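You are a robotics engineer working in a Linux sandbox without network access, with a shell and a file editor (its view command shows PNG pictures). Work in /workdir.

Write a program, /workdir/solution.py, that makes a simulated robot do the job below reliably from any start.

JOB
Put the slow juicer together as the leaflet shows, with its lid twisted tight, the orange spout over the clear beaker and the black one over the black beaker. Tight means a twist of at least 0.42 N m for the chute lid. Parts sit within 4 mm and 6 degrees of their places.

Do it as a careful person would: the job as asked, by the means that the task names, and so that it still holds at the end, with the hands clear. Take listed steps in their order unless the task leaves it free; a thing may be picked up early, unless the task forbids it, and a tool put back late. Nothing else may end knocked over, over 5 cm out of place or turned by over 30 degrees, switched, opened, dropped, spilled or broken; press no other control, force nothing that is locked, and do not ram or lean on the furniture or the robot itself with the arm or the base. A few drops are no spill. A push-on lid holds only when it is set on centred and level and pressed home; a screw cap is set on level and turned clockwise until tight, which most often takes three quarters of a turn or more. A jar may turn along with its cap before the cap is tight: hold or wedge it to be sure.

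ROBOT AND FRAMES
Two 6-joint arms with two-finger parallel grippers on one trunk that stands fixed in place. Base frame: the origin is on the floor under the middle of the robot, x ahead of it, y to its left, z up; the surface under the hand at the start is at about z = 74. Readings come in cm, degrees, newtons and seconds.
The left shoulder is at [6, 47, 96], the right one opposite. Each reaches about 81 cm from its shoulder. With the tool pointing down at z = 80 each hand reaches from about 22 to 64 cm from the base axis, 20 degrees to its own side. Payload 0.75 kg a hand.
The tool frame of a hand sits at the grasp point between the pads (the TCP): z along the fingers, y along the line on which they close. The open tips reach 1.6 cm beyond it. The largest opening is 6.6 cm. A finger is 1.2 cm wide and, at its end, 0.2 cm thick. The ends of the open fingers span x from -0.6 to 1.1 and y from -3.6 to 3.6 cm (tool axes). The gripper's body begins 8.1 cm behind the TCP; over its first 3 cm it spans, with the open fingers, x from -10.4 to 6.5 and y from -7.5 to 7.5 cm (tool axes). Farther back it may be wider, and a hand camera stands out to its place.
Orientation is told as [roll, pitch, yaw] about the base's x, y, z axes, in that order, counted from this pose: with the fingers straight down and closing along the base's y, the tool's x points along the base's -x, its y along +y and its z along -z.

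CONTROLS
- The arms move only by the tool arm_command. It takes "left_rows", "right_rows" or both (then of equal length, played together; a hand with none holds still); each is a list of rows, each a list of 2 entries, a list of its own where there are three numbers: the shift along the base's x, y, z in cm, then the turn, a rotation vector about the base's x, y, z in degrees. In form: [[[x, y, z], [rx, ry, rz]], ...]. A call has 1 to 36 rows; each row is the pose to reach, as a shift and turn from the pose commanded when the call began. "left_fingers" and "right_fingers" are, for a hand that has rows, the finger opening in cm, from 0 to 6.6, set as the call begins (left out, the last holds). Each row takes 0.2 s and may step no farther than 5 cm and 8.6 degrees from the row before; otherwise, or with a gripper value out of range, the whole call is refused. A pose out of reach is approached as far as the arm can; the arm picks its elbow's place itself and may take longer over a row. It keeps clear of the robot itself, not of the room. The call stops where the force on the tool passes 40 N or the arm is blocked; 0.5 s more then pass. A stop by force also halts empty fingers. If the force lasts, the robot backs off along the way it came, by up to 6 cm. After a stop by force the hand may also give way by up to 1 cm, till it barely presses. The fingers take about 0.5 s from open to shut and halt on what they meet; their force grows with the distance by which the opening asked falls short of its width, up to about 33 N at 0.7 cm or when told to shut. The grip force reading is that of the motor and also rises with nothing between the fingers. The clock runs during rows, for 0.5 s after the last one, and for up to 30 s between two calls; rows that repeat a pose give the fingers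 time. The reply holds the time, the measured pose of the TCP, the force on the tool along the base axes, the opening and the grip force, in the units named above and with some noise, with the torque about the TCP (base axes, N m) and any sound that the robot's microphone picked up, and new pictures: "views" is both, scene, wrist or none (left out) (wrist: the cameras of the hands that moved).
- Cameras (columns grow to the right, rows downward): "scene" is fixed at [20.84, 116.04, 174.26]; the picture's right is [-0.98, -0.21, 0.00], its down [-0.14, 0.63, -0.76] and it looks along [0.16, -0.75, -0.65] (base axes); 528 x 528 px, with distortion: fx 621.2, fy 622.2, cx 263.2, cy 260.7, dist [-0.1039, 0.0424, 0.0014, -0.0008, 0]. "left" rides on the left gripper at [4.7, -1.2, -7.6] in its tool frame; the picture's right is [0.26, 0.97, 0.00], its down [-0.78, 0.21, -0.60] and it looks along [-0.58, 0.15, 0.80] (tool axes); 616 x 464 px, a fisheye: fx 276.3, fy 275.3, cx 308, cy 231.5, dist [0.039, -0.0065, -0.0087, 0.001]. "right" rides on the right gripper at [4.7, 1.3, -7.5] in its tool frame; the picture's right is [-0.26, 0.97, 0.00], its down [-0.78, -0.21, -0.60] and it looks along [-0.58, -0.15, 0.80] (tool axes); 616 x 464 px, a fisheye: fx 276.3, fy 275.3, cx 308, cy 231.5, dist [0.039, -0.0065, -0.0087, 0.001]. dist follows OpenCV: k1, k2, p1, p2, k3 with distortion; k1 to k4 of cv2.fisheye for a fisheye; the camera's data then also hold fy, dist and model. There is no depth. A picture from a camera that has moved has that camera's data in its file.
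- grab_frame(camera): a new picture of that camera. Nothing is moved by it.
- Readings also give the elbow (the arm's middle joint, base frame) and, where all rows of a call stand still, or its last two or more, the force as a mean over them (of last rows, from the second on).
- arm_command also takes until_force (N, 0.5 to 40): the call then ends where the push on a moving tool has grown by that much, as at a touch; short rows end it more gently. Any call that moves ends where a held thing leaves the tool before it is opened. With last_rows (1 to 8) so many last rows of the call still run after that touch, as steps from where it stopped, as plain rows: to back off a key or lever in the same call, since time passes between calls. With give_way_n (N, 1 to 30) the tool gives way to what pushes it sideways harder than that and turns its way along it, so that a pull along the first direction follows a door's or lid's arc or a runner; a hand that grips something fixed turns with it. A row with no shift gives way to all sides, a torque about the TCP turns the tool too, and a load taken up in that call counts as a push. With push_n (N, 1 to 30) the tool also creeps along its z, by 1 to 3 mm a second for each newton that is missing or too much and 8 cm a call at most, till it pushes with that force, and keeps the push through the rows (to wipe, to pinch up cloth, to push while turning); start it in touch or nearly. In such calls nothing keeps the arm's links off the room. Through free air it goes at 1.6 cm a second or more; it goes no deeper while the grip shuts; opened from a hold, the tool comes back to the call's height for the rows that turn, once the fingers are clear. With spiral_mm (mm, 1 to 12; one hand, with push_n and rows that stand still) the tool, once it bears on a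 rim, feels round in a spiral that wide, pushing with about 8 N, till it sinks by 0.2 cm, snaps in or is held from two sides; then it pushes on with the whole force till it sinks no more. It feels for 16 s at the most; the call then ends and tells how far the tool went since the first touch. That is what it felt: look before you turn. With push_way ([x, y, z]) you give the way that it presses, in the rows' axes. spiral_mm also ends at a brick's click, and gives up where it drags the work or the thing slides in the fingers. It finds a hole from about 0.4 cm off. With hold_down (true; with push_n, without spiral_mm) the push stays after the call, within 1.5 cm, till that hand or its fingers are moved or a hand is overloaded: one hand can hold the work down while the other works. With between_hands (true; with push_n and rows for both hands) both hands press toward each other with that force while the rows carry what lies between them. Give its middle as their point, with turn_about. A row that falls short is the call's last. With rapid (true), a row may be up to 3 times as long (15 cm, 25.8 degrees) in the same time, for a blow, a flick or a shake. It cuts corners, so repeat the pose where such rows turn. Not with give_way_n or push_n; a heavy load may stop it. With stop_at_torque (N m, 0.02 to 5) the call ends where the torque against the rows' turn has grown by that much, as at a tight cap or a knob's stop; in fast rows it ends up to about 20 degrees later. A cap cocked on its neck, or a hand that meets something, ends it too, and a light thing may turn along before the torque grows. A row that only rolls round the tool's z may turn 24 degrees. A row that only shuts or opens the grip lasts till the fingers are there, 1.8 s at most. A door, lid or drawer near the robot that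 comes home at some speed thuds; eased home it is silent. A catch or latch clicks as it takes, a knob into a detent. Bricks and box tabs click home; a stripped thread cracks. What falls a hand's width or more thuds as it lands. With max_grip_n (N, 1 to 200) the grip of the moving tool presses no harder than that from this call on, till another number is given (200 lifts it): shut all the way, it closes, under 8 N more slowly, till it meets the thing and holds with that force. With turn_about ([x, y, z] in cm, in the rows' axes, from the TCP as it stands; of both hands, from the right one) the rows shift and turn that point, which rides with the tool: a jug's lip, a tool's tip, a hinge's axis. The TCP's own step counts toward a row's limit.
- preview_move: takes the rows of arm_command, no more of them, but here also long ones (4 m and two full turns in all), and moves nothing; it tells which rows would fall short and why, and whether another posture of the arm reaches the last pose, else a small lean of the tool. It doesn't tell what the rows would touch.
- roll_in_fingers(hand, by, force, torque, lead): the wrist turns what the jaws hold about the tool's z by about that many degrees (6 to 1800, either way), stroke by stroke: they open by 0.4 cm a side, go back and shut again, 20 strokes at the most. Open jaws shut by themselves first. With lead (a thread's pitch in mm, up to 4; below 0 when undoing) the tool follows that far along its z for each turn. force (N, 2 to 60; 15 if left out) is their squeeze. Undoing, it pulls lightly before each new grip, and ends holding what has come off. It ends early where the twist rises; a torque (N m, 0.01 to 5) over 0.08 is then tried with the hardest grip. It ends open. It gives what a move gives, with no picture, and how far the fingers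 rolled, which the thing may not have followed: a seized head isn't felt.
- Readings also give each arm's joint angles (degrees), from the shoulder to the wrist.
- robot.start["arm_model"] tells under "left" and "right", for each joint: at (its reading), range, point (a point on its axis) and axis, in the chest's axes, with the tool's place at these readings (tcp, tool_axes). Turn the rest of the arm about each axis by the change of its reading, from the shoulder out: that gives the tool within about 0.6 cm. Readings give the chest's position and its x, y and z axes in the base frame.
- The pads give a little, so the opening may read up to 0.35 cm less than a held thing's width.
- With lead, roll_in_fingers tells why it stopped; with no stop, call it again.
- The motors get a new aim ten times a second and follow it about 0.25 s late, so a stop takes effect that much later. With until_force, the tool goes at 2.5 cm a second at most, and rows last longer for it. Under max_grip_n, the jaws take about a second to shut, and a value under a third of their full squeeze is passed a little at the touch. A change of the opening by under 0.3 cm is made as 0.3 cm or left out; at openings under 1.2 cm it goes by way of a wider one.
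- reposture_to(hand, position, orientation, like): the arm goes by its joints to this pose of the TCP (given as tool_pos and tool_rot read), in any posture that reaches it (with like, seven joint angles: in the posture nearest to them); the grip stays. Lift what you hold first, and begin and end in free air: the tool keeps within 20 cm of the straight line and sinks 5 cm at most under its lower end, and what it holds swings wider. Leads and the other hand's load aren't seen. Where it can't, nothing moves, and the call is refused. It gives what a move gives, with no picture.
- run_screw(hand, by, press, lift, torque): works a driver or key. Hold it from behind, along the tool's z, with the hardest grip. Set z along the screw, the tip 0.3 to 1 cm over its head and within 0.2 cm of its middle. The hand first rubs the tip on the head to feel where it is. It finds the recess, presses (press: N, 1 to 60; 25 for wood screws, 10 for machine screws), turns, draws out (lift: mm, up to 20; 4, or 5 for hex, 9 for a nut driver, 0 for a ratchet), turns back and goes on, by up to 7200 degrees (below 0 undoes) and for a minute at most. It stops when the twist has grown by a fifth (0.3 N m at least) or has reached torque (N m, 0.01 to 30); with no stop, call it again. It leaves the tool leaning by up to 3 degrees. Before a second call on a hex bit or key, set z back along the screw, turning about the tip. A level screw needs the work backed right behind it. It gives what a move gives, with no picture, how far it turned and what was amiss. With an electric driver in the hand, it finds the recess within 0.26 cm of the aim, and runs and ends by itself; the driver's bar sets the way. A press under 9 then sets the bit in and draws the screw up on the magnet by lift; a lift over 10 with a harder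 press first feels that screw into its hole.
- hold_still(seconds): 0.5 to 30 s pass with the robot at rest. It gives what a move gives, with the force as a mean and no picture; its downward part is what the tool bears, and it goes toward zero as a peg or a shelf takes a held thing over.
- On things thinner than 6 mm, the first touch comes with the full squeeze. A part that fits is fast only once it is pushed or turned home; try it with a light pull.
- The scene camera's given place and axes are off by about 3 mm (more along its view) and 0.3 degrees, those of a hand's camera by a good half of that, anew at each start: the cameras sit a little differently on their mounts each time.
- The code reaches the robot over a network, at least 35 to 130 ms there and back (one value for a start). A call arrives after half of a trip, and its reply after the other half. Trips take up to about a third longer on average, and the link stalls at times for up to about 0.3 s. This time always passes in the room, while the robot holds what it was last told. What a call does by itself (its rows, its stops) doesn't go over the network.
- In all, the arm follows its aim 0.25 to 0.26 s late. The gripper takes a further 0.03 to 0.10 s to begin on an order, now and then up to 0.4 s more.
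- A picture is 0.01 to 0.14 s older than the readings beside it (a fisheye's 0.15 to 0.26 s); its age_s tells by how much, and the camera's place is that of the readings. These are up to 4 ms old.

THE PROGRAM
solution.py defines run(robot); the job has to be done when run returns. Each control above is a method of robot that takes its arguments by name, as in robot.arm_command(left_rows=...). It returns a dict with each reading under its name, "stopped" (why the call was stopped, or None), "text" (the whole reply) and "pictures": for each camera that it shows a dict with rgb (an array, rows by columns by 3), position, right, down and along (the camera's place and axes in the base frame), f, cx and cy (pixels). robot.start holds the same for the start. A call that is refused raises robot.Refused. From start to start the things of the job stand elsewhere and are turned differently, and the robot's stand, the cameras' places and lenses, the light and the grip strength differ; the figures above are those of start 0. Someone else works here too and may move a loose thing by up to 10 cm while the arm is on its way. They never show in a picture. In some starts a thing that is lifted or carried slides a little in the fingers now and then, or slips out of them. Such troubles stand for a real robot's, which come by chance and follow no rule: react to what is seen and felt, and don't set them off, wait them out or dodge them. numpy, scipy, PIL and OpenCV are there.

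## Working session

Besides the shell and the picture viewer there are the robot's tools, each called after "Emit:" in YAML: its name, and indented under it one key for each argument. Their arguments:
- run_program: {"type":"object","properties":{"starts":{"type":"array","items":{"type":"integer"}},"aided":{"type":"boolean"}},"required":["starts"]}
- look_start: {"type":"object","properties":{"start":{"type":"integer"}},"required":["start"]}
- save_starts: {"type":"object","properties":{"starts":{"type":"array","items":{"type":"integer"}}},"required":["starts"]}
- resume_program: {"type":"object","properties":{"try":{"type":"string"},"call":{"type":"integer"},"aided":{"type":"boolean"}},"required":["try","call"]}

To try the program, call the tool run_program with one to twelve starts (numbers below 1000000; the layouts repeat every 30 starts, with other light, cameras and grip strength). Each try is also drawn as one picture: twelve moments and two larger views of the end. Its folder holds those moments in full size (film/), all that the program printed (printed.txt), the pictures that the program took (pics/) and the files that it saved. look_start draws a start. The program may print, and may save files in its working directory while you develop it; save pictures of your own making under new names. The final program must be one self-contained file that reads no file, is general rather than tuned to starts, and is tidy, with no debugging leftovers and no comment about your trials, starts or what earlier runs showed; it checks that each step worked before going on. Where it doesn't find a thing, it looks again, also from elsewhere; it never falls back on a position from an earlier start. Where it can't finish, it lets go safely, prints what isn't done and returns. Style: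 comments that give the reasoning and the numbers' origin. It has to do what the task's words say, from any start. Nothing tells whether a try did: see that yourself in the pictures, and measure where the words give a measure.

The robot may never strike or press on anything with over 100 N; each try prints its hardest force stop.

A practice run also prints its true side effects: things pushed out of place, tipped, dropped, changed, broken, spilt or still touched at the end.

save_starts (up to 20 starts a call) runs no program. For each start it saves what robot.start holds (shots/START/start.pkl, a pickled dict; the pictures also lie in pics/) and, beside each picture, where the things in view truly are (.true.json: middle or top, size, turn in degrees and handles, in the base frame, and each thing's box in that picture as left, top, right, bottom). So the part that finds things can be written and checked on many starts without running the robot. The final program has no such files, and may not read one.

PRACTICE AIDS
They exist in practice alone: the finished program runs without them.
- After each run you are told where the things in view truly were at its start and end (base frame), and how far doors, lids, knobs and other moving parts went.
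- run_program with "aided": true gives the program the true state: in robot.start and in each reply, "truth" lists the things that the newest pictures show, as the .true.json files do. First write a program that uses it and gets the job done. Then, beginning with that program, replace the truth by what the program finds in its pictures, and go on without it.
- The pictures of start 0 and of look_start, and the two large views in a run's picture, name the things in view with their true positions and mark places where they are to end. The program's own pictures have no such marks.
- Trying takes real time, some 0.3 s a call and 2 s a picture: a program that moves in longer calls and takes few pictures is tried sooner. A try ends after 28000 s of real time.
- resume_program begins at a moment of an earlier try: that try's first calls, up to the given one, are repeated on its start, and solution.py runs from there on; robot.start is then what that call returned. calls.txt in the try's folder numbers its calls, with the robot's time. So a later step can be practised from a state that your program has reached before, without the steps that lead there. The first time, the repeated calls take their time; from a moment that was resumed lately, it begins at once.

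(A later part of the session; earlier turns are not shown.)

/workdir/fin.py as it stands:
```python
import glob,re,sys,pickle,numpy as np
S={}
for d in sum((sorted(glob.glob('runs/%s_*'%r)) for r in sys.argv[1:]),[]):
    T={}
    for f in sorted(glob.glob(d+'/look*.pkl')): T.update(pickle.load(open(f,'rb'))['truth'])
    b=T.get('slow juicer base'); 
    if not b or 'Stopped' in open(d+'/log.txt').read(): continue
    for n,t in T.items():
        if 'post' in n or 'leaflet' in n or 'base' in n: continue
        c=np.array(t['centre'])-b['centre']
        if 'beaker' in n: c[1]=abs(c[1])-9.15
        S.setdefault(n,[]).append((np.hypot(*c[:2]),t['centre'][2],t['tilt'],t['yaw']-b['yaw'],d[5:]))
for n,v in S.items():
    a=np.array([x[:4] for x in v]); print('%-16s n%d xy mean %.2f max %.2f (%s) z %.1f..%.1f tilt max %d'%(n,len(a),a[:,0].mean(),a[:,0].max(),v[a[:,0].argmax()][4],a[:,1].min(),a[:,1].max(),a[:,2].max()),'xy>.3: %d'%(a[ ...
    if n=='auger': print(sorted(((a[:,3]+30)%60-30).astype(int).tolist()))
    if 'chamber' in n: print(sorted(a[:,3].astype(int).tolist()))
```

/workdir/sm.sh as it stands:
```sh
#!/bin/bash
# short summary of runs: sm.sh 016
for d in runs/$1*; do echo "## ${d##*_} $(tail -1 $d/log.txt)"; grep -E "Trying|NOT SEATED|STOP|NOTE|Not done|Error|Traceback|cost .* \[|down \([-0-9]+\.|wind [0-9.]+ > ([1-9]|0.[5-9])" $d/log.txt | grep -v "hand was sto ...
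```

Emit:
run_program:
  starts: [114,115,116,117,118,119,120,121,122,123,124,125]
  aided: true

```text
start 114: the program ran to its end; ended at 645 s after 482 calls; force stops 0; side effects: none; picture: runs/033_start114/film.png
truly, at the start (base frame, cm): juice beaker middle [29.1, -24.8, 77.3], turned -91.0 degrees; pulp beaker middle [62.7, 16.0, 77.3], turned 29.0 degrees; shaft seal middle [33.8, 17.6, 74.5], turned -64.0 degrees; juicing chamber middle [39.9, 29.0, 77.7], turned 173.0 degrees; wiper cage middle [63.2, -12.1, 77.2], turned -136.0 degrees; strainer cone middle [41.1, -23.2, 77.4], turned -117.0 degrees; auger middle [44.7, -38.3, 77.8], turned -138.0 degrees; feed funnel middle [55.2, 46.2, 75.7], turned -131.0 degrees; food pusher middle [36.6, 9.0, 77.9], turned 77.0 degrees; chute lid middle [38.2, 50.7, 77.3], turned -111.0 degrees; slow juicer base middle [48.0, 3.0, 80.7], turned -90.0 degrees
truly, at the end (base frame, cm): juice beaker middle [48.0, -6.1, 78.5], turned 59.0 degrees; pulp beaker middle [48.1, 12.1, 78.5], turned -42.0 degrees; juicing chamber middle [48.0, 3.0, 87.2], turned -92.0 degrees; feed funnel middle [48.0, 3.0, 97.3], turned -131.0 degrees; food pusher middle [48.0, 3.0, 96.4], turned -13.0 degrees; chute lid middle [48.0, 3.0, 93.5], turned -140.0 degrees
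END calls 482 t 645

start 115: the program ran to its end; ended at 653 s after 499 calls; force stops 0; side effects: none; picture: runs/033_start115/film.png
truly, at the start (base frame, cm): juice beaker middle [48.2, -13.9, 77.3], turned 41.0 degrees; pulp beaker middle [43.1, 35.7, 77.3], turned -126.0 degrees; shaft seal middle [62.6, 30.2, 74.5], turned -46.0 degrees; juicing chamber middle [38.4, 56.7, 77.7], turned -91.0 degrees; wiper cage middle [30.0, -17.9, 77.2], turned -75.0 degrees; strainer cone middle [67.2, -17.0, 77.4], turned 13.0 degrees; auger middle [37.7, -36.5, 77.8], turned -19.0 degrees; feed funnel middle [37.4, 7.0, 75.7], turned 32.0 degrees; food pusher middle [58.6, -28.3, 77.9], turned 71.0 degrees; chute lid middle [57.0, 54.9, 77.3], turned -160.0 degrees; slow juicer base middle [53.0, 8.0, 80.7], turned -90.0 degrees
truly, at the end (base frame, cm): juice beaker middle [53.0, -1.2, 78.5], turned 151.0 degrees; pulp beaker middle [53.1, 17.1, 78.5], turned -86.0 degrees; juicing chamber middle [53.1, 8.1, 87.2], turned -93.0 degrees; feed funnel middle [53.1, 8.1, 97.3], turned 3.0 degrees; food pusher middle [53.2, 8.0, 96.4], turned 54.0 degrees; chute lid middle [53.1, 8.1, 93.5], turned 150.0 degrees
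END calls 499 t 653

start 116: the program ran to its end; ended at 542 s after 424 calls; force stops 0; side effects: none; picture: runs/033_start116/film.png
truly, at the start (base frame, cm): juice beaker middle [26.3, -15.0, 77.3], turned 39.0 degrees; pulp beaker middle [52.7, 55.7, 77.3], turned -73.0 degrees; shaft seal middle [28.6, 6.9, 74.5], turned -30.0 degrees; juicing chamber middle [48.7, 39.1, 77.7], turned -108.0 degrees; wiper cage middle [59.1, -26.0, 77.2], turned 27.0 degrees; strainer cone middle [28.5, -29.6, 77.4], turned 93.0 degrees; auger middle [35.2, -7.6, 77.8], turned -80.0 degrees; feed funnel middle [27.5, 30.6, 75.7], turned 9.0 degrees; food pusher middle [40.5, -34.9, 77.9], turned 2.0 degrees; chute lid middle [31.4, 59.7, 77.3], turned -86.0 degrees; slow juicer base middle [43.0, 13.0, 80.7], turned -90.0 degrees
truly, at the end (base frame, cm): juice beaker middle [43.1, 3.9, 78.5], turned -51.0 degrees; pulp beaker middle [43.1, 22.1, 78.5], turned -104.0 degrees; juicing chamber middle [43.1, 12.9, 87.2], turned -92.0 degrees; feed funnel middle [43.1, 12.9, 97.3], turned 47.0 degrees; food pusher middle [43.2, 12.9, 96.4], turned 151.0 degrees; chute lid middle [43.1, 12.9, 93.5], turned -118.0 degrees; long post middle [48.0, -80.5, 81.7], turned -90.0 degrees
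END calls 424 t 542

start 117: the program ran to its end; ended at 614 s after 461 calls; force stops 0; side effects: none; picture: runs/033_start117/film.png
truly, at the start (base frame, cm): juice beaker middle [37.0, -14.6, 77.3], turned 164.0 degrees; pulp beaker middle [39.3, 20.5, 77.3], turned -122.0 degrees; shaft seal middle [38.5, 29.5, 74.5], turned -42.0 degrees; juicing chamber middle [63.0, 23.2, 77.7], turned 79.0 degrees; wiper cage middle [69.7, -24.4, 77.2], turned 87.0 degrees; strainer cone middle [66.8, -39.2, 77.4], turned -151.0 degrees; auger middle [41.1, -34.2, 77.8], turned -122.0 degrees; feed funnel middle [36.1, 4.1, 75.7], turned 32.0 degrees; food pusher middle [51.1, -28.4, 77.9], turned -27.0 degrees; chute lid middle [58.8, 44.1, 77.3], turned -134.0 degrees; slow juicer base middle [53.0, -2.0, 80.7], turned -90.0 degrees
truly, at the end (base frame, cm): juice beaker middle [53.0, -11.1, 78.5], turned 115.0 degrees; pulp beaker middle [53.0, 7.1, 78.5], turned 119.0 degrees; juicing chamber middle [53.0, -2.1, 87.2], turned -92.0 degrees; feed funnel middle [53.0, -2.0, 97.3], turned 144.0 degrees; food pusher middle [53.0, -2.0, 96.4], turned -94.0 degrees; chute lid middle [53.0, -2.1, 93.5], turned 2.0 degrees
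END calls 461 t 614

start 118: the program ran to its end; ended at 554 s after 433 calls; force stops 0; side effects: none; picture: runs/033_start118/film.png
truly, at the start (base frame, cm): juice beaker middle [30.4, -6.1, 77.3], turned -6.0 degrees; pulp beaker middle [31.0, 7.9, 77.3], turned 23.0 degrees; shaft seal middle [32.8, 37.6, 74.5], turned 91.0 degrees; juicing chamber middle [57.4, 23.1, 77.7], turned -62.0 degrees; wiper cage middle [46.9, -28.3, 77.2], turned 15.0 degrees; strainer cone middle [41.3, -44.4, 77.4], turned 89.0 degrees; auger middle [71.5, -31.2, 77.8], turned -23.0 degrees; feed funnel middle [37.0, 27.4, 75.7], turned 118.0 degrees; food pusher middle [28.6, -28.7, 77.9], turned 146.0 degrees; chute lid middle [55.4, 44.3, 77.3], turned 5.0 degrees; slow juicer base middle [48.0, -2.0, 80.7], turned -90.0 degrees
truly, at the end (base frame, cm): juice beaker middle [48.0, -11.1, 78.5], turned -56.0 degrees; pulp beaker middle [48.0, 7.1, 78.5], turned 83.0 degrees; juicing chamber middle [48.1, -2.0, 87.2], turned -92.0 degrees; feed funnel middle [48.1, -2.0, 97.3], turned 171.0 degrees; food pusher middle [48.2, -1.9, 96.4], turned 37.0 degrees; chute lid middle [48.1, -2.0, 93.5], turned -49.0 degrees
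END calls 433 t 554

start 119: the program ran to its end; ended at 594 s after 444 calls; force stops 0; side effects: none; picture: runs/033_start119/film.png
truly, at the start (base frame, cm): juice beaker middle [31.8, -26.7, 77.3], turned 179.0 degrees; pulp beaker middle [56.4, 50.1, 77.3], turned 145.0 degrees; shaft seal middle [40.0, 25.5, 74.5], turned 41.0 degrees; juicing chamber middle [54.3, 28.4, 77.7], turned -72.0 degrees; wiper cage middle [45.8, -21.6, 77.2], turned 177.0 degrees; strainer cone middle [42.4, -39.9, 77.4], turned -73.0 degrees; auger middle [61.2, -16.3, 77.8], turned -150.0 degrees; feed funnel middle [34.6, 7.8, 75.7], turned -9.0 degrees; food pusher middle [34.3, -8.6, 77.9], turned -91.0 degrees; chute lid middle [32.9, 49.3, 77.3], turned -63.0 degrees; slow juicer base middle [48.0, 3.0, 80.7], turned -90.0 degrees
truly, at the end (base frame, cm): juice beaker middle [48.1, -6.1, 78.5], turned 112.0 degrees; pulp beaker middle [48.0, 12.1, 78.5], turned -5.0 degrees; juicing chamber middle [48.1, 2.9, 87.2], turned -92.0 degrees; feed funnel middle [48.0, 2.9, 97.3], turned 102.0 degrees; food pusher middle [48.0, 3.0, 96.4], turned -120.0 degrees; chute lid middle [48.1, 2.9, 93.5], turned 46.0 degrees
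END calls 444 t 594

start 120: the program ran to its end; ended at 1434 s after 1069 calls; force stops 1, the hardest at 40 N; side effects: none; picture: runs/033_start120/film.png
truly, at the start (base frame, cm): juice beaker middle [44.0, -38.0, 77.3], turned 17.0 degrees; pulp beaker middle [38.2, 21.1, 77.3], turned 124.0 degrees; shaft seal middle [43.4, 36.8, 74.5], turned -70.0 degrees; juicing chamber middle [53.6, 26.9, 77.7], turned -5.0 degrees; wiper cage middle [51.3, -25.1, 77.2], turned -90.0 degrees; strainer cone middle [54.9, -39.0, 77.4], turned 152.0 degrees; auger middle [31.2, -19.7, 77.8], turned 73.0 degrees; feed funnel middle [34.5, 3.1, 75.7], turned 175.0 degrees; food pusher middle [63.9, -18.2, 77.9], turned 125.0 degrees; chute lid middle [44.0, 48.1, 77.3], turned 119.0 degrees; slow juicer base middle [48.0, -2.0, 80.7], turned -90.0 degrees
truly, at the end (base frame, cm): juice beaker middle [48.1, -11.1, 78.5], turned 180.0 degrees; pulp beaker middle [48.0, 7.1, 78.5], turned -15.0 degrees; juicing chamber middle [47.8, -1.9, 88.0], turned -145.0 degrees; feed funnel middle [47.8, -1.8, 98.1], turned -155.0 degrees; food pusher middle [48.0, -1.8, 97.2], turned 177.0 degrees; chute lid middle [47.8, -1.9, 94.3], turned 104.0 degrees
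END calls 1069 t 1434

start 121: the program ran to its end; ended at 688 s after 528 calls; force stops 0; side effects: none; picture: runs/033_start121/film.png
truly, at the start (base frame, cm): juice beaker middle [29.0, -25.7, 77.3], turned -127.0 degrees; pulp beaker middle [55.3, 64.7, 77.3], turned 173.0 degrees; shaft seal middle [24.4, 34.2, 74.5], turned 156.0 degrees; juicing chamber middle [44.2, 46.1, 77.7], turned -89.0 degrees; wiper cage middle [28.4, 7.2, 77.2], turned -78.0 degrees; strainer cone middle [63.0, -15.5, 77.4], turned 102.0 degrees; auger middle [44.5, -0.9, 77.8], turned 155.0 degrees; feed funnel middle [57.1, 26.5, 75.7], turned 86.0 degrees; food pusher middle [53.9, 13.0, 77.9], turned 22.0 degrees; chute lid middle [36.2, 64.5, 77.3], turned 55.0 degrees; slow juicer base middle [43.0, 18.0, 80.7], turned -90.0 degrees
truly, at the end (base frame, cm): juice beaker middle [43.1, 8.9, 78.5], turned 131.0 degrees; pulp beaker middle [43.0, 27.1, 78.5], turned 2.0 degrees; juicing chamber middle [43.1, 17.9, 87.2], turned -92.0 degrees; feed funnel middle [43.0, 17.9, 97.3], turned 66.0 degrees; food pusher middle [43.1, 17.9, 96.4], turned 153.0 degrees; chute lid middle [43.1, 17.9, 93.5], turned 14.0 degrees; long post middle [48.0, -75.5, 81.7], turned -90.0 degrees
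END calls 528 t 688

start 122: the program ran to its end; ended at 664 s after 514 calls; force stops 1, the hardest at 42 N; side effects: none; picture: runs/033_start122/film.png
truly, at the start (base frame, cm): juice beaker middle [38.2, -29.8, 77.3], turned 7.0 degrees; pulp beaker middle [59.1, 50.0, 77.3], turned -157.0 degrees; shaft seal middle [48.6, 47.3, 74.5], turned 0.0 degrees; juicing chamber middle [51.6, 34.1, 77.7], turned -78.0 degrees; wiper cage middle [55.3, -21.9, 77.2], turned 117.0 degrees; strainer cone middle [36.1, -4.6, 77.4], turned -163.0 degrees; auger middle [43.9, -18.9, 77.8], turned 106.0 degrees; feed funnel middle [35.0, 33.3, 75.7], turned 67.0 degrees; food pusher middle [35.0, -21.5, 77.9], turned -139.0 degrees; chute lid middle [38.0, 54.5, 77.3], turned 112.0 degrees; slow juicer base middle [53.0, 8.0, 80.7], turned -90.0 degrees
truly, at the end (base frame, cm): juice beaker middle [53.0, -1.2, 78.5], turned -61.0 degrees; pulp beaker middle [53.1, 17.1, 78.5], turned 54.0 degrees; juicing chamber middle [53.0, 8.0, 87.2], turned -92.0 degrees; feed funnel middle [53.0, 8.0, 97.3], turned -17.0 degrees; food pusher middle [53.1, 8.0, 96.4], turned -72.0 degrees; chute lid middle [53.0, 8.0, 93.5], turned 110.0 degrees
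END calls 514 t 664

start 123: the program ran to its end; ended at 587 s after 448 calls; force stops 0; side effects: none; picture: runs/033_start123/film.png
truly, at the start (base frame, cm): juice beaker middle [29.7, -36.1, 77.3], turned -119.0 degrees; pulp beaker middle [47.8, 45.2, 77.3], turned 22.0 degrees; shaft seal middle [58.3, 13.8, 74.5], turned 93.0 degrees; juicing chamber middle [48.7, 27.0, 77.7], turned -90.0 degrees; wiper cage middle [66.9, -13.4, 77.2], turned 83.0 degrees; strainer cone middle [41.0, -42.1, 77.4], turned -85.0 degrees; auger middle [35.6, -5.8, 77.8], turned -102.0 degrees; feed funnel middle [33.4, 32.3, 75.7], turned 151.0 degrees; food pusher middle [52.3, -36.1, 77.9], turned 93.0 degrees; chute lid middle [35.6, 52.2, 77.3], turned -106.0 degrees; slow juicer base middle [48.0, 3.0, 80.7], turned -90.0 degrees
truly, at the end (base frame, cm): juice beaker middle [48.1, -6.2, 78.5], turned 170.0 degrees; pulp beaker middle [48.0, 12.1, 78.5], turned -148.0 degrees; juicing chamber middle [48.1, 3.0, 87.2], turned -91.0 degrees; feed funnel middle [48.0, 2.9, 97.3], turned 69.0 degrees; food pusher middle [48.0, 2.9, 96.4], turned -137.0 degrees; chute lid middle [48.1, 3.0, 93.5], turned -19.0 degrees
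END calls 448 t 587

start 124: the program ran to its end; ended at 217 s after 134 calls; force stops 0; side effects: none; picture: runs/033_start124/film.png
truly, at the start (base frame, cm): juice beaker middle [29.9, -33.1, 77.3], turned 31.0 degrees; pulp beaker middle [34.5, 27.2, 77.3], turned 129.0 degrees; shaft seal middle [55.1, 33.9, 74.5], turned -112.0 degrees; juicing chamber middle [46.2, 23.3, 77.7], turned 89.0 degrees; wiper cage middle [62.6, -30.4, 77.2], turned 90.0 degrees; strainer cone middle [31.5, -17.7, 77.4], turned 37.0 degrees; auger middle [39.0, -37.4, 77.8], turned 162.0 degrees; feed funnel middle [31.9, 6.9, 75.7], turned -91.0 degrees; food pusher middle [42.3, -52.1, 77.9], turned -29.0 degrees; chute lid middle [40.6, 42.9, 77.3], turned 113.0 degrees; slow juicer base middle [48.0, -7.0, 80.7], turned -90.0 degrees
truly, at the end (base frame, cm): juice beaker middle [48.1, -16.1, 78.5], turned -29.0 degrees; pulp beaker middle [48.1, 2.1, 78.5], turned -130.0 degrees; shaft seal middle [48.0, -7.3, 87.2], turned -71.0 degrees; juicing chamber middle [46.2, 23.3, 77.7], turned 89.0 degrees; wiper cage middle [62.6, -30.4, 77.2], turned 90.0 degrees; strainer cone middle [31.5, -17.7, 77.4], turned 37.0 degrees; auger middle [39.0, -37.4, 77.8], turned 162.0 degrees; feed funnel middle [31.9, 6.9, 75.7], turned -91.0 degrees; food pusher middle [42.3, -52.1, 77.9], turned -29.0 degrees; chute lid middle [40.6, 42.9, 77.3], turned 113.0 degrees
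END calls 134 t 217

start 125: the program ran to its end; ended at 631 s after 504 calls; force stops 0; side effects: none; picture: runs/033_start125/film.png
truly, at the start (base frame, cm): juice beaker middle [62.2, -34.0, 77.3], turned -143.0 degrees; pulp beaker middle [58.9, 50.4, 77.3], turned -2.0 degrees; shaft seal middle [38.8, 14.2, 74.5], turned -21.0 degrees; juicing chamber middle [56.4, 30.7, 77.7], turned -85.0 degrees; wiper cage middle [38.0, 0.9, 77.2], turned -61.0 degrees; strainer cone middle [49.9, -29.9, 77.4], turned 53.0 degrees; auger middle [55.3, -18.7, 77.8], turned -18.0 degrees; feed funnel middle [42.7, 27.0, 75.7], turned 165.0 degrees; food pusher middle [64.5, -17.4, 77.9], turned -173.0 degrees; chute lid middle [36.6, 45.9, 77.3], turned 6.0 degrees; slow juicer base middle [53.0, 3.0, 80.7], turned -90.0 degrees
truly, at the end (base frame, cm): juice beaker middle [53.0, -6.2, 78.5], turned -13.0 degrees; pulp beaker middle [53.1, 12.1, 78.5], turned -91.0 degrees; juicing chamber middle [53.2, 3.0, 87.2], turned -91.0 degrees; feed funnel middle [53.2, 3.0, 97.3], turned 91.0 degrees; food pusher middle [53.3, 3.0, 96.4], turned -112.0 degrees; chute lid middle [53.2, 3.0, 93.5], turned 115.0 degrees
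END calls 504 t 630
```

```bash
cd /workdir; ./sm.sh 033 150 12; python fin.py 033
```

```text
## start114 END calls 482 t 645
Trying again: the auger is not where it was
   NOT SEATED funnel off [-0.23  0.03  0.37] lean 11.1 yaw 80.4 | true [48.1, 3.4, 97.7] tilt 12 yaw -144.0
0.57 0.58 0.62 0.66 0.67 0.65 0.69 
## start115 END calls 499 t 653
== [242] auger: right tilt 20 az -79>10 cost 1.6 [36.40 -6.40] lean 0
== [426] pusher: right tilt 20 az 9>50 cost 0.9 [35.80  0.20] lean 0
0.49 0.60 0.68 0.68 0.63 0.61 0.97 
## start116 END calls 424 t 542
0.55 0.62 0.61 0.59 0.68 0.32 0.52 
## start117 END calls 461 t 614
== [120] chamber: left tilt 20 az 0>-80 cost 1.0 [53.80 26.60] lean 0
0.62 0.58 0.68 0.66 0.68 0.67 1.24 
## start118 END calls 433 t 554
0.57 0.60 0.62 0.61 0.64 0.81 1.00 
## start119 END calls 444 t 594
Trying again: the chamber is not where it was
   [287] wind 1.5 > 0.5
0.52 0.29 0.61 0.59 0.70 0.85 0.96 
## start120 END calls 1069 t 1434
   [325] wind 1.0 > 0.9
   [374] wind 1.0 > 1.0
Trying again: the right hand can't reach there
  [383] STOPPED stopped in row 4 (right hand): the force on the tool passed its limit at 40 N (the readings are from after the stop)
Trying again: the right hand did not get there: stopped in row 4 (right hand): the force on the tool passed its limit at 40 N (the readings are from a
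Trying again: the auger is nowhere to be seen
Trying again: the auger is nowhere to be seen
   NOT SEATED auger off [-0.01  0.10  0.50] lean 1.1 yaw -132.1 | true [47.9, -1.9, 89.1] tilt 2 yaw 151.0
   [637] wind 0.6 > 0.5
   [696] down (0.22, 0.11) 2.6(-2,-2,-6|-1) 1.5(1,-0,-0|0) 1.4(1,1,-5|2) 1.4(-0,1,-10|5) F [ 4.90 -4.90  4.80]
   [705] down (-0.22, -0.11) 1.8(-1,0,-0|-3) 1.5(-1,0,-3|1) 1.2(-3,5,-6|6) 1.2(-3,6,-11|10) F [ 4.10 -5.10 10.00]
   [711] down (-0.11, 0.22) 1.6(-0,0,-1|-1) 1.5(0,0,-6|-0) 1.3(0,2,-10|8) F [-6.80  8.80  7.70]
0.54 0.66 0.63 0.61 0.57 0.70 0.52 
## start121 END calls 528 t 688
   NOT SEATED chamber off [0.15 0.07 0.45] lean 4.7 yaw -2.7 | true [43.1, 17.8, 87.6] tilt 5 yaw -86.0
Trying again: the right hand can't reach there
== [255] strainer: right tilt 52 az 72>158 cost 2.3 [28.00  0.20] lean 0
Trying again: the auger is not where it was
0.57 0.59 0.52 0.58 0.71 0.77 0.91 
## start122 END calls 514 t 664
Trying again: the seal has moved
  [125] STOPPED stopped in row 1 (left hand): the held thing left the tool
Trying again: the left hand did not get there: stopped in row 1 (left hand): the held thing left the tool
  [146] STOPPED stopped in row 1 (left hand): the force on the tool passed its limit at 42 N (the readings are from after the stop)
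Trying again: the seal does not show in the hand
== [297] auger: right tilt 20 az 108>100 cost 1.3 [35.20  0.20] lean 0
0.66 0.70 0.75 0.75 0.76 0.75 1.04 
## start123 END calls 448 t 587
Trying again: the cage is not where it was
0.59 0.62 0.59 0.72 0.71 0.70 0.70 
## start124 END calls 134 t 217
Trying again: the seal has swung in the fingers
Trying again: no hand can bring the seal to its place
Trying again: no hand can bring the seal to its place
Trying again: no hand can bring the seal to its place
Trying again: no hand can bring the seal to its place
Trying again: no hand can bring the seal to its place
Trying again: no hand can bring the seal to its place
Trying again: no hand can bring the seal to its place
Trying again: no hand can bring the seal to its place
Trying again: no hand can bring the seal to its place
Stopped: the seal is not in its place. Not done: seal, chamber, cage, strainer, auger, lid, funnel, pusher.
  [131] STOPPED stopped in row 1 (left hand): the force on the tool changed by as much as was asked

## start125 END calls 504 t 630
Trying again: the pulp beaker has moved
   NOT SEATED funnel off [-0.12 -0.32  0.55] lean 12.2 yaw 27.1 | true [52.7, 3.1, 97.8] tilt 13 yaw 101.0
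0.63 0.71 0.72 0.69 0.73 0.67 1.24 
juice beaker     n11 xy mean 0.08 max 0.11 (033_start116) z 78.5..78.5 tilt max 0 xy>.3: 0
pulp beaker      n11 xy mean 0.08 max 0.11 (033_start114) z 78.5..78.5 tilt max 0 xy>.3: 0
shaft seal       n11 xy mean 0.08 max 0.10 (033_start114) z 84.0..84.1 tilt max 6 xy>.3: 0
juicing chamber  n11 xy mean 0.12 max 0.22 (033_start120) z 87.2..88.0 tilt max 0 xy>.3: 0
[-55, -3, -2, -2, -2, -2, -2, -2, -2, -1, -1]
wiper cage       n11 xy mean 0.17 max 0.28 (033_start120) z 87.1..87.9 tilt max 0 xy>.3: 0
strainer cone    n11 xy mean 0.13 max 0.36 (033_start120) z 87.3..88.1 tilt max 0 xy>.3: 1
auger            n11 xy mean 0.06 max 0.14 (033_start121) z 88.3..88.9 tilt max 0 xy>.3: 0
[-10, -4, -1, 0, 0, 0, 0, 0, 1, 1, 1]
feed funnel      n11 xy mean 1.75 max 18.33 (033_start120) z 75.7..97.3 tilt max 0 xy>.3: 1
food pusher      n11 xy mean 2.18 max 22.70 (033_start120) z 77.9..96.4 tilt max 0 xy>.3: 1
chute lid        n11 xy mean 0.12 max 0.22 (033_start120) z 93.5..94.3 tilt max 0 xy>.3: 0
```

```bash
cd /workdir; grep -n "seal" runs/033_start124/log.txt | head -3; sed -n '/== .* seal/,$p' runs/033_start124/log.txt | cut -c1-330
```

```text
27:== [85] seal: left tilt 38 az -100>-59 cost 2.0 
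28:  [89] t140 look l:base88/78 pulp88/72 seal92/97 | rel [ 7.05 40.91  0.50] lean 0.0 err [-0.05  0.01 -0.05] truelean 0
29:  [92] t143 look l:base97/90 pulp98/83 seal92/95 | rel [ 7.06 40.91  0.50] lean 0.0 err [-0.04  0.01 -0.05] truelean 0
== [85] seal: left tilt 38 az -100>-59 cost 2.0 
  [89] t140 look l:base88/78 pulp88/72 seal92/97 | rel [ 7.05 40.91  0.50] lean 0.0 err [-0.05  0.01 -0.05] truelean 0
  [92] t143 look l:base97/90 pulp98/83 seal92/95 | rel [ 7.06 40.91  0.50] lean 0.0 err [-0.04  0.01 -0.05] truelean 0
  [98] t152 look l:base98/92 pulp100/88 seal92/88 | rel [ 6.93 40.84  3.68] lean 0.6 err [-0.07 -0.16 -0.07] truelean 0 w2.82
  [101] t160 look l:base94/93 pulp64/72 juic86/86 seal94/92 | rel [-3.80  1.12 16.97] lean 0.5 err [ 0.10 -0.08 -0.08] truelean 1 w2.82
  [104] t164 look l:base91/93 juic78/76 seal92/88 | rel [ 0.04  0.00 15.46] lean 0.5 err [ 0.04 -0.10 -0.09] truelean 1 w2.82
   [115] down (0, 0) 4.3(-1,1,-4|0) 3.7(0,2,-3|0) 3.5(-1,2,-7|4) 2.9(-1,2,-6|3) 2.8(-1,2,-10|8) F [-10.00  14.20   7.70]
  [117] t176 look l:base91/91 seal74/70 | rel [-0.19  0.39 13.10] lean 17.5 err [-0.19  0.39  0.25] truelean 15 w2.92
Trying again: the seal has swung in the fingers
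== no leg for seal [[ 0.06 -0.30  0.95]
 [47.47 -6.52 90.35]]
Trying again: no hand can bring the seal to its place
== no leg for seal [[ 0.06 -0.30  0.95]
 [47.49 -6.56 90.49]]
Trying again: no hand can bring the seal to its place
== no leg for seal [[ 0.06 -0.29  0.95]
 [47.51 -6.59 90.62]]
Trying again: no hand can bring the seal to its place
== no leg for seal [[ 0.06 -0.29  0.95]
 [47.50 -6.62 90.75]]
Trying again: no hand can bring the seal to its place
== no leg for seal [[ 0.06 -0.29  0.95]
 [47.56 -6.52 90.83]]
Trying again: no hand can bring the seal to its place
== no leg for seal [[ 0.06 -0.29  0.95]
 [47.58 -6.58 90.95]]
Trying again: no hand can bring the seal to its place
== no leg for seal [[ 0.06 -0.29  0.95]
 [47.59 -6.61 91.05]]
Trying again: no hand can bring the seal to its place
== no leg for seal [[ 0.06 -0.29  0.96]
 [47.58 -6.64 91.14]]
Trying again: no hand can bring the seal to its place
== no leg for seal [[ 0.06 -0.29  0.96]
 [47.60 -6.66 91.24]]
Trying again: no hand can bring the seal to its place
Stopped: the seal is not in its place. Not done: seal, chamber, cage, strainer, auger, lid, funnel, pusher.
  [131] STOPPED stopped in row 1 (left hand): the force on the tool changed by as much as was asked; the commanded pose now lies on the row's line, as far along as the tool got
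END calls 134 t 217
```

```bash
cd /workdir; sed -n '/== .* seal/,/== .* chamber/p' runs/033_start122/log.txt | cut -c1-300; echo; sed -n '/== .* auger/,$p' runs/033_start120/log.txt | grep -v "press [0-9]* az" | head -60 | cut -c1-300
```

```text
== [85] seal: left tilt 20 az -110>-29 cost 1.4 
  [89] t135 look l:base90/83 pulp99/84 seal94/95 | rel [-4.53 39.40  0.51] lean 0.0 err [-0.13  0.10 -0.04] truelean 0
  [92] t138 look l:pulp88/88 seal98/96 | rel [-9.38 33.07  0.51] lean 0.0 err [-0.08 -0.03 -0.04] truelean 0
Trying again: the seal has moved
== [95] seal: left tilt 10 az -29>-40 cost 4.0 
  [98] t148 look l:seal98/98 | rel [-9.38 33.11  0.51] lean 0.0 err [-0.08  0.01 -0.04] truelean 0
  [101] t152 look l:seal91/92 | rel [-9.39 33.13  0.51] lean 0.0 err [-0.09  0.03 -0.04] truelean 0
  [108] t160 look l:seal90/90 | rel [-9.35 33.30  3.54] lean 0.9 err [-0.05  0.10 -0.11] truelean 0 w2.85
  [111] t168 look l:base88/92 pulp83/83 juic72/74 seal90/86 | rel [-0.27 -0.14 17.02] lean 1.4 err [ 0.03 -0.04 -0.03] truelean 2 w2.85
  [114] t171 look l:base89/88 pulp80/77 juic84/86 seal94/90 | rel [ 0.03 -0.07 15.55] lean 0.5 err [ 0.03  0.03 -0.10] truelean 1 w2.85
  [125] STOPPED stopped in row 1 (left hand): the held thing left the tool; the commanded pose is now the measured one
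   [125] down (0, 0) 4.1(1,-0,-2|-1) 3.6(-1,0,-3|0) 3.5(-2,1,-7|4) 2.9(-2,2,-7|10) F [-6.30  5.60 -1.00]
Trying again: the left hand did not get there: stopped in row 1 (left hand): the held thing left the tool; the commanded pose is now the measured one
== [129] seal: left tilt 10 az -34>-36 cost 1.6 
  [131] t188 look l:base89/90 pulp81/81 juic85/85 | rel [-0.25  0.35 15.87] lean 2.7 err [-0.25  0.25 -2.68] truelean 30 w2.47
  [134] t192 look l:base92/94 pulp79/76 juic82/77 | rel [-0.45  0.45 18.54] lean 3.3 err [-0.15  0.15 -2.71] truelean 30 w2.47
   [145] down (0, 0) 3.5(-0,1,-1|2) 2.9(-0,-1,-0|2) 2.3(1,-0,0|2) 1.8(-0,1,-0|0) 1.3(-0,0,-1|3) 0.6(-0,-1,0|3) 0.0(0,-1,1|2) -0.3(-0,0,-2|7) -0.3(-0,0,-7|16) -0.3(-1,0,-12|26) F [-10.70  15.00  25.80]
  [146] STOPPED stopped in row 1 (left hand): the force on the tool passed its limit at 42 N (the readings are from after the stop); the commanded pose is now the measured one
Trying again: the seal does not show in the hand
  [153] t217 look l:base95/92 pulp90/82 juic92/82 seal100/98 | rel [-17.60  -0.57   0.51] lean 0.0 err [-0.00 -0.07 -0.04] truelean 0
== [153] seal: left tilt 20 az -150>-29 cost 1.2 
  [156] t223 look l:seal100/98 | rel [-17.61  -0.52   0.51] lean 0.0 err [-0.01 -0.02 -0.04] truelean 0
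  [159] t227 look l:seal98/100 | rel [-17.62  -0.55   0.51] lean 0.0 err [-0.02 -0.05 -0.04] truelean 0
  [165] t235 look l:seal100/98 | rel [-17.51  -0.54   3.65] lean 0.5 err [-0.11  0.06 -0.10] truelean 0 w2.81
  [168] t243 look l:base95/97 pulp73/75 juic81/78 seal91/89 | rel [-4.16 -1.23 16.95] lean 0.2 err [ 0.04  0.07 -0.10] truelean 1 w2.81
  [171] t246 look l:base93/91 pulp76/76 juic75/76 seal94/94 | rel [ 0.10  0.11 15.58] lean 0.2 err [-0.00  0.01 -0.07] truelean 1 w2.81
   [186] down (0, 0) 3.7(1,-1,-2|1) 2.9(1,-1,1|1) 2.4(0,-1,0|1) 2.2(-0,0,-3|4) 1.2(-1,1,1|3) 1.0(-1,1,-3|3) 0.7(-1,1,-5|5) -0.0(-1,1,-3|7) -0.1(-1,1,-8|12) F [-6.30  6.70 12.10]
  [191] t264 look l:base91/90 pulp72/74 juic75/70 seal96/94 | rel [ 0.03 -0.05 10.02] lean 0.1 err [ 0.03  0.05 -0.03] truelean 0
   SEATED seal off [0.04 0.02 0.01] lean 0.1 yaw -150.3 | true [53.0, 7.9, 84.0] tilt 0 yaw 106.0
== [191] chamber: left tilt 20 az -27>-40 cost 1.2 

== [249] auger: right tilt 30 az -57>41 cost 1.4 
  [252] t348 look r:juic90/86 auge87/81 | rel [-16.73 -17.84   3.81] lean 0.3 err [ 0.07 -0.14 -0.04] truelean 0 yaw 73.0/73.0
  [255] t351 look r:juic81/78 auge90/84 | rel [-16.71 -17.82   3.81] lean 0.3 err [ 0.09 -0.12 -0.04] truelean 0 yaw 72.5/73.0
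  [260] t358 look r:juic72/62 auge85/82 | rel [-16.81 -18.07   6.71] lean 0.6 err [ 0.09 -0.17 -0.04] truelean 0 yaw 72.5/72.0 w1.48
  [263] t366 look r:base91/89 cham79/75 juic71/67 auge78/68 | rel [-6.67 -2.28 23.78] lean 0.4 err [ 0.03 -0.08  0.03] truelean 0 yaw 152.3/153.0 w1.48
  [266] t371 look r:cham80/81 stra72/80 juic74/69 auge76/70 | rel [ 0.21  0.16 22.67] lean 0.3 err [ 0.11 -0.04  0.12] truelean 0 yaw 151.6/152.0 w1.48
   [285] down (0, 0) 6.9(-1,-1,-2|1) 6.0(-0,0,1|0) 5.7(0,-0,-1|1) 5.3(0,-2,-3|2) 4.4(1,-1,0|1) 3.7(1,1,2|-1) 3.7(1,-0,-3|-1) 3.1(1,-0,-3|0) 2.2(-0,-0,0|-1) 1.7(-0,-1,0|-0) 1.6(-0,-0,-5|-1) 1.0(-0,-0,-4|2) 1.0(-1,-2,-9|8) F [-6.60 -7.00  8.50]
   [325] wind 1.0 > 0.9
  [327] t424 look r:juic80/67 auge64/52 | rel [ 0.03 -0.02 15.27] lean 0.5 err [ 0.03 -0.02  0.12] truelean 0 yaw 119.3/129.0 w1.48
   [334] down (0, 0) 1.5(1,0,-1|-1) 1.0(1,-0,-2|-0) 1.0(0,-0,-7|4) 1.0(-2,-1,-12|5) F [5.90 8.30 4.80]
   [374] wind 1.0 > 1.0
  [376] t470 look r:cham63/68 auge72/60 | rel [ 0.00 -0.02 14.98] lean 0.6 err [ 0.00 -0.02 -0.17] truelean 0 yaw 120.0/128.0 w1.44
Trying again: the right hand can't reach there
== [380] auger: right tilt 30 az -15>39 cost 0.4 
  [382] t479 look r:cham77/79 stra83/77 juic71/66 auge78/69 | rel [ 0.15 -0.12 16.19] lean 1.0 err [ 0.15 -0.12 -0.26] truelean 0 yaw 133.1/133.0 w1.56
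  [383] STOPPED stopped in row 4 (right hand): the force on the tool passed its limit at 40 N (the readings are from after the stop); the commanded pose is now the measured one
Trying again: the right hand did not get there: stopped in row 4 (right hand): the force on the tool passed its limit at 40 N (the readings are from after the stop); the commanded pose is now the measured one
  [389] t490 look r:base85/80 cage66/70 stra73/70 pulp72/59 juic82/74
  [392] t497 look r:base92/86 cage84/82 stra68/69 juic96/93
  [395] t510 look r:base98/94 juic91/99
  [398] t519 look r:base94/89 cham73/63 stra74/70 juic97/98
  [402] t528 look l:base79/71 cham67/59 stra88/86 pulp79/82
  [405] t533 look l:base82/84 cham75/73 stra90/92 pulp78/78
  [408] t539 look l:
  [411] t543 look l:base93/85 pulp95/89
  [415] t551 look r:base87/87 cage86/81 stra81/88 pulp85/73 juic87/77
  [418] t557 look r:base84/82 cage83/85 stra63/66 juic65/62
  [421] t562 look r:
  [424] t572 look r:
  [428] t579 look l:base86/82 cham79/75 cage73/60 stra78/85 pulp96/87
  [431] t585 look l:base79/76 cham72/65 stra76/84 pulp73/77
  [434] t591 look l:
  [437] t596 look l:
  [441] t605 look r:base85/83 cage85/89 stra72/81 pulp74/64 juic83/78 auge80/77 | rel [ 0.07 -0.05 14.79] lean 0.5 err [ 0.17 -0.15 -0.36] truelean 2 yaw 101.6/151.0
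  [444] t610 look r:base92/92 cage75/77 stra76/80 auge81/76 | rel [-0.02  0.02 14.63] lean 0.7 err [ 0.08 -0.08 -0.52] truelean 2 yaw 136.8/151.0
Trying again: the auger is nowhere to be seen
  [450] t620 look r:base84/79 cage83/86 stra69/79 pulp83/64 juic74/73
  [453] t628 look r:base89/85 cage74/79 stra74/77 juic99/93
  [456] t642 look r:base98/95 juic88/98
  [459] t653 look r:base93/89 cham74/58 cage76/64 juic96/99
  [463] t663 look l:base81/70 cham69/58 pulp81/79
  [466] t668 look l:base84/87 cham77/71 stra90/94 pulp79/77
  [469] t674 look l:
  [472] t678 look l:base93/84 pulp88/88
  [476] t686 look r:base90/86 cage87/89 stra84/91 pulp88/75 juic87/79
  [479] t692 look r:base84/82 cage84/87 stra65/63 pulp78/49 juic75/71
  [482] t697 look r:
  [485] t707 look r:
  [489] t715 look l:base86/83 cham78/79 cage76/59 stra85/88 pulp96/91
  [492] t721 look l:base78/74 cham70/62 stra88/88 pulp76/77
  [495] t728 look l:
  [498] t733 look l:
  [502] t741 look r:base77/79 stra78/82 pulp69/67 juic68/70 auge78/70 | rel [-0.22 -0.06 15.19] lean 1.9 err [-0.12 -0.16  0.04] truelean 2 yaw 90.7/151.0
  [505] t747 look r:base93/92 cage74/76 stra70/77 auge77/74 | rel [-0.21  0.07 14.87] lean 1.9 err [-0.11 -0.03 -0.28] truelean 2 yaw 93.2/151.0
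Trying again: the auger is nowhere to be seen
  [511] t756 look r:base84/80 cage83/80 stra72/86 juic81/72
  [514] t764 look r:base87/82 cage84/84 stra78/81 juic96/94
  [517] t777 look r:base97/96 juic86/97
  [520] t783 look r:base93/91 cham72/55 stra87/88 juic97/95
  [524] t792 look l:base78/66 cham67/59 stra85/90 pulp81/79
```

```bash
cd /workdir; sed -n '/== .* seal/,/== .* auger/p' runs/033_start120/log.txt | cut -c1-260; sed -n '/== .* auger/,$p' runs/033_start120/log.txt | grep "press [0-9]* az" | head -42 | cut -c1-120
```

```text
== [90] seal: left tilt 30 az 49>-39 cost 2.5 
  [94] t149 look l:seal100/98 | rel [-4.79 38.73  0.49] lean 0.0 err [-0.19 -0.07 -0.06] truelean 0
  [97] t152 look l:seal95/97 | rel [-4.78 38.71  0.49] lean 0.0 err [-0.18 -0.09 -0.06] truelean 0
  [103] t161 look l:seal92/82 | rel [-4.71 38.69  3.44] lean 0.3 err [-0.21 -0.01 -0.11] truelean 0 w2.85
  [106] t168 look l:base98/95 pulp77/78 juic79/75 seal98/88 | rel [-3.94 -0.44 17.25] lean 1.1 err [ 0.06 -0.04 -0.10] truelean 1 w2.85
  [109] t172 look l:base92/90 pulp72/77 juic83/73 seal100/92 | rel [ 0.09  0.10 15.46] lean 0.2 err [ 0.09 -0.10 -0.09] truelean 1 w2.85
   [120] down (0, 0) 4.0(1,1,0|3) 3.5(0,-0,-1|1) 2.9(-0,0,-0|4) 2.4(0,-0,-1|2) 1.8(-0,-1,-0|3) 1.3(-0,0,-1|2) 0.7(-2,-0,0|4) 0.3(0,-0,-1|2) -0.1(-0,-0,-3|6) -0.2(-2,2,-7|11) F [-1.50  0.30 10.80]
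  [125] t188 look l:base94/93 pulp85/84 juic80/77 seal94/98 | rel [ 0.02 -0.08 10.03] lean 0.0 err [ 0.02  0.02 -0.02] truelean 0
   SEATED seal off [0.08 0.02 0.02] lean 0.1 yaw -1.2 | true [48.0, -2.1, 84.0] tilt 0 yaw -153.0
== [125] chamber: left tilt 30 az 35>-49 cost 0.9 
  [128] t193 look l:cham89/87 | rel [ 5.52 28.90  3.72] lean 0.1 err [-0.08 -0.00 -0.03] truelean 0 yaw -4.8/-5.0
  [131] t196 look l:cham89/90 | rel [ 5.49 28.88  3.72] lean 0.1 err [-0.11 -0.02 -0.03] truelean 0 yaw -4.9/-5.0
  [136] t201 look l:cham97/95 | rel [ 5.92 29.11  6.79] lean 0.9 err [-0.18  0.01  0.04] truelean 1 yaw -10.0/-10.0 w0.38
  [139] t206 look l:base94/91 pulp95/91 juic79/67 seal82/90 cham92/87 | rel [ 2.21 12.06 19.94] lean 0.3 err [-0.09 -0.04 -0.11] truelean 0 yaw -89.4/-90.0 w0.38
  [142] t210 look l:juic79/79 cham91/85 | rel [-0.17 -0.12 19.24] lean 0.3 err [ 0.03  0.08 -0.01] truelean 0 yaw -89.7/-90.0 w0.38
   [158] down (0, 0) 4.1(-0,-0,-2|-0) 3.4(-0,0,-1|1) 3.1(-1,2,-4|2) 2.0(1,-2,2|-2) 1.5(0,-3,1|-2) 1.5(-1,3,-4|0) 1.1(-1,3,-5|1) 0.1(-0,1,-1|10) 0.0(-0,2,-6|13) -0.0(-0,2,-9|14) F [-1.10  0.20 14.20]
  [163] t230 look l:base93/94 juic70/63 cham93/95 | rel [ 0.06 -0.12 13.24] lean 0.1 err [-0.04  0.08 -0.01] truelean 0 yaw -88.2/-89.0
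   SEATED chamber off [0.11 0.05 0.02] lean 0.2 yaw 1.0 | true [48.1, -2.2, 87.2] tilt 0 yaw -89.0
== [163] cage: right tilt 20 az -29>70 cost 0.8 
  [167] t242 look r:cage81/84 | rel [  3.50 -23.09   3.19] lean 0.2 err [ 0.20  0.01 -0.06] truelean 0
  [170] t245 look r:cage76/80 | rel [  3.67 -23.00   3.20] lean 0.3 err [ 0.37  0.10 -0.05] truelean 0
  [175] t251 look r:cage73/72 | rel [  3.77 -23.40   6.28] lean 2.1 err [ 0.17 -0.10 -0.07] truelean 1 w0.27
  [178] t259 look r:base84/80 cham88/84 pulp69/85 seal79/71 cage74/76 | rel [-0.07 -0.40 23.26] lean 2.0 err [-0.07 -0.00 -0.09] truelean 2 w0.27
  [181] t263 look r:base78/79 cham88/87 pulp71/82 seal86/72 cage76/80 | rel [ 0.03 -0.34 22.08] lean 0.2 err [-0.07 -0.04 -0.07] truelean 1 w0.27
   [194] down (0, 0) 7.4(-0,-1,-1|2) 6.9(-0,-1,-2|3) 6.4(-0,-0,-2|2) 5.8(0,-0,-2|2) 5.0(-0,-0,1|2) 4.7(-1,-1,-2|1) 4.0(0,0,-0|1) 3.4(1,0,1|1) 3.2(0,-0,-3|2) 2.2(1,0,1|0) 2.0(1,-0,-3|1) 1.8(0,-1,-1|3) F [7.90 8.70 2.90]
  [199] t281 look r:base72/69 cage81/78 | rel [-0.82 -0.26 13.76] lean 3.3 err [ 0.18  0.14 -0.39] truelean 2
   SEATED cage off [ 0.08 -0.87  0.66] lean 3.3 yaw -163.4 | true [47.0, -2.4, 88.1] tilt 2 yaw 25.0
== [199] strainer: right tilt 30 az -59>31 cost 0.9 
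  [202] t290 look r:stra87/95 | rel [  7.26 -37.02   3.37] lean 0.1 err [ 0.36 -0.02 -0.08] truelean 0
  [205] t293 look r:stra88/95 | rel [  7.18 -36.96   3.37] lean 0.1 err [ 0.28  0.04 -0.08] truelean 0
  [210] t298 look r:stra91/95 | rel [  7.32 -37.13   6.28] lean 0.9 err [ 0.32  0.07 -0.07] truelean 1 w0.27
  [213] t306 look r:base92/95 juic80/85 stra83/87 | rel [-7.58 -0.88 23.35] lean 0.5 err [-0.08 -0.08  0.00] truelean 0 w0.27
  [216] t310 look r:cage71/66 seal77/74 stra88/88 | rel [ 0.13 -0.20 22.51] lean 0.3 err [-0.07  0.00 -0.04] truelean 1 w0.27
   [223] down (0, 0) 7.5(1,-2,-3|0) 7.3(-1,-3,-7|3) 7.3(-2,-4,-12|5) F [ 8.60 11.20  5.00]
  [225] t318 look r:seal89/86 stra90/92 | rel [ 0.15  0.20 20.61] lean 2.3 err [-0.15  0.00  0.06] truelean 3 w0.27
   [241] down (0, 0) 7.7(-0,-0,-0|-1) 7.5(-1,-0,-3|-1) 6.4(-0,-0,1|2) 6.0(0,0,-0|3) 5.4(0,-0,0|4) 5.0(-0,-1,-1|3) 4.1(0,0,3|2) 3.5(0,0,3|2) 3.3(-0,-1,-1|2) 2.8(-1,-1,-0|3) 2.1(-1,-1,0|3) 1.7(-0,-0,-0|2) 1.4(-0,-3,-3|8) F [2.80 6.70 7.60]
  [246] t338 look r:base81/79 cham71/80 juic64/62 | rel [ 0.01 -0.01 13.29] lean 0.1 err [ 0.61 -0.11 -1.06] truelean 2
  [249] t341 look r:base86/84 cham73/72 stra73/78 | rel [-0.02  0.06 13.39] lean 0.7 err [ 0.58 -0.04 -0.96] truelean 2
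   SEATED strainer off [-0.08 -0.02  0.10] lean 0.8 yaw -179.2 | true [47.4, -1.9, 88.3] tilt 2 yaw -117.0
== [249] auger: right tilt 30 az -57>41 cost 1.4 
    [286] press 4 az 27.8 z 93.64 F [-6.80 -7.00  5.60] T [ 0.06 -0.20 -0.02] w1.48
    [287] press 4 az 31.6 z 93.66 F [ 8.80 10.70  2.70] T [ 0.05 -0.21 -0.11] w1.48
    [288] press 4 az 35.5 z 93.69 F [ 7.70 10.60  3.10] T [-0.08 -0.12 -0.14] w1.48
    [289] press 4 az 39.9 z 93.75 F [ 7.40 10.50  3.20] T [-0.17  0.06 -0.26] w1.48
    [290] press 4 az 36.1 z 93.71 F [-6.50 -9.70  5.70] T [-0.12  0.03  0.20] w1.48
    [291] press 4 az 31.8 z 93.67 F [-6.80 -8.80  5.30] T [ 0.02 -0.04  0.13] w1.48
    [292] press 4 az 27.3 z 93.62 F [-6.60 -9.00  4.90] T [ 0.05 -0.03  0.11] w1.48
    [293] press 4 az 24.1 z 93.59 F [-6.70 -7.90  4.50] T [ 0.03 -0.09  0.13] w1.48
    [294] press 4 az 19.2 z 93.57 F [-6.50 -8.30  4.90] T [ 0.06 -0.03  0.19] w1.48
    [295] press 4 az 15.2 z 93.55 F [-6.20 -8.80  4.20] T [ 0.16 -0.08  0.13] w1.48
    [296] press 4 az 11.5 z 93.52 F [-5.60 -8.70  4.20] T [ 0.16 -0.11  0.20] w1.48
    [297] press 4 az 7.1 z 93.47 F [-6.50 -8.90  4.90] T [0.09 0.02 0.20] w1.48
    [298] press 4 az 11.0 z 93.50 F [ 8.30 11.50  2.70] T [-0.02 -0.17 -0.14] w1.48
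    [299] press 4 az 15.0 z 93.53 F [ 7.60 10.50  4.10] T [-0.02 -0.03 -0.15] w1.48
    [300] press 4 az 19.4 z 93.58 F [ 7.10 11.60  3.10] T [-0.06 -0.11 -0.13] w1.48
    [301] press 4 az 23.5 z 93.61 F [ 8.30 10.40  3.50] T [-0.08 -0.19 -0.13] w1.48
    [302] press 4 az 27.5 z 93.63 F [7.50 9.80 2.60] T [-0.05 -0.12 -0.18] w1.48
    [303] press 4 az 31.7 z 93.67 F [ 8.20 10.10  3.70] T [-0.16 -0.08 -0.13] w1.48
    [304] press 4 az 35.4 z 93.69 F [ 8.20 10.40  2.90] T [-0.09 -0.11 -0.15] w1.48
    [305] press 4 az 39.2 z 93.72 F [7.00 8.90 3.20] T [-0.10  0.14 -0.27] w1.48
    [306] press 4 az 43.6 z 93.77 F [ 8.80 11.00  3.40] T [-0.19  0.00 -0.35] w1.48
    [307] press 4 az 47.3 z 93.80 F [7.10 7.80 3.80] T [-0.16 -0.05 -0.32] w1.48
    [308] press 4 az 51.2 z 93.83 F [6.50 9.10 3.90] T [-0.06 -0.06 -0.33] w1.48
    [309] press 4 az 55.1 z 93.85 F [-8.50 -7.60  6.30] T [-0.02 -0.10 -0.25] w1.48
    [310] press 4 az 51.2 z 93.83 F [8.90 7.40 4.30] T [-0.10  0.05  0.15] w1.48
    [311] press 4 az 47.6 z 93.80 F [7.00 6.40 0.20] T [ 0.09 -0.12  0.08] w1.48
    [312] press 4 az 43.2 z 93.74 F [-8.00 -9.20  6.10] T [-0.12 -0.01  0.17] w1.48
    [313] press 4 az 39.7 z 93.71 F [ 1.30 -0.10  5.30] T [ 0.10 -0.22  0.12] w1.48
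    [314] press 4 az 35.6 z 93.67 F [-7.10 -8.60  6.70] T [-0.14  0.01  0.14] w1.48
    [315] press 4 az 31.2 z 93.63 F [-6.30 -7.50  5.30] T [-0.01 -0.09  0.12] w1.48
    [316] press 4 az 27.5 z 93.62 F [-6.20 -8.00  5.60] T [-0.04 -0.08  0.19] w1.48
    [317] press 4 az 23.5 z 93.58 F [-4.60 -6.50  6.40] T [-0.07  0.02  0.10] w1.48
    [318] press 4 az 19.2 z 93.52 F [-7.00 -9.30  5.80] T [0.05 0.02 0.17] w1.48
    [319] press 4 az 16.0 z 93.51 F [ -6.30 -10.10   5.60] T [ 0.02 -0.05  0.14] w1.48
    [320] press 4 az 11.3 z 93.47 F [-5.60 -7.90  4.70] T [0.09 0.01 0.27] w1.48
    [321] press 4 az 7.5 z 93.42 F [-5.30 -8.60  5.20] T [-0.13 -0.04  0.13] w1.44
    [322] press 4 az 2.8 z 93.37 F [-6.40 -9.80  6.20] T [0.06 0.02 0.27] w1.48
    [323] press 4 az -1.0 z 93.37 F [ -6.00 -10.00   5.90] T [-0.07  0.07  0.30] w1.48
    [324] press 4 az -5.3 z 93.34 F [-6.00 -9.70  5.90] T [-0.09  0.07  0.38] w1.48
    [325] press 4 az -9.4 z 93.32 F [ -7.30 -11.40   5.40] T [ 0.02 -0.04  0.41] w1.48
    [335] press 4 az 27.3 z 93.58 F [-6.90 -7.30  1.80] T [ 0.09 -0.25 -0.02] w1.48
    [336] press 4 az 31.5 z 93.62 F [ 7.90 10.60  2.40] T [ 0.00 -0.14 -0.12] w1.48
```

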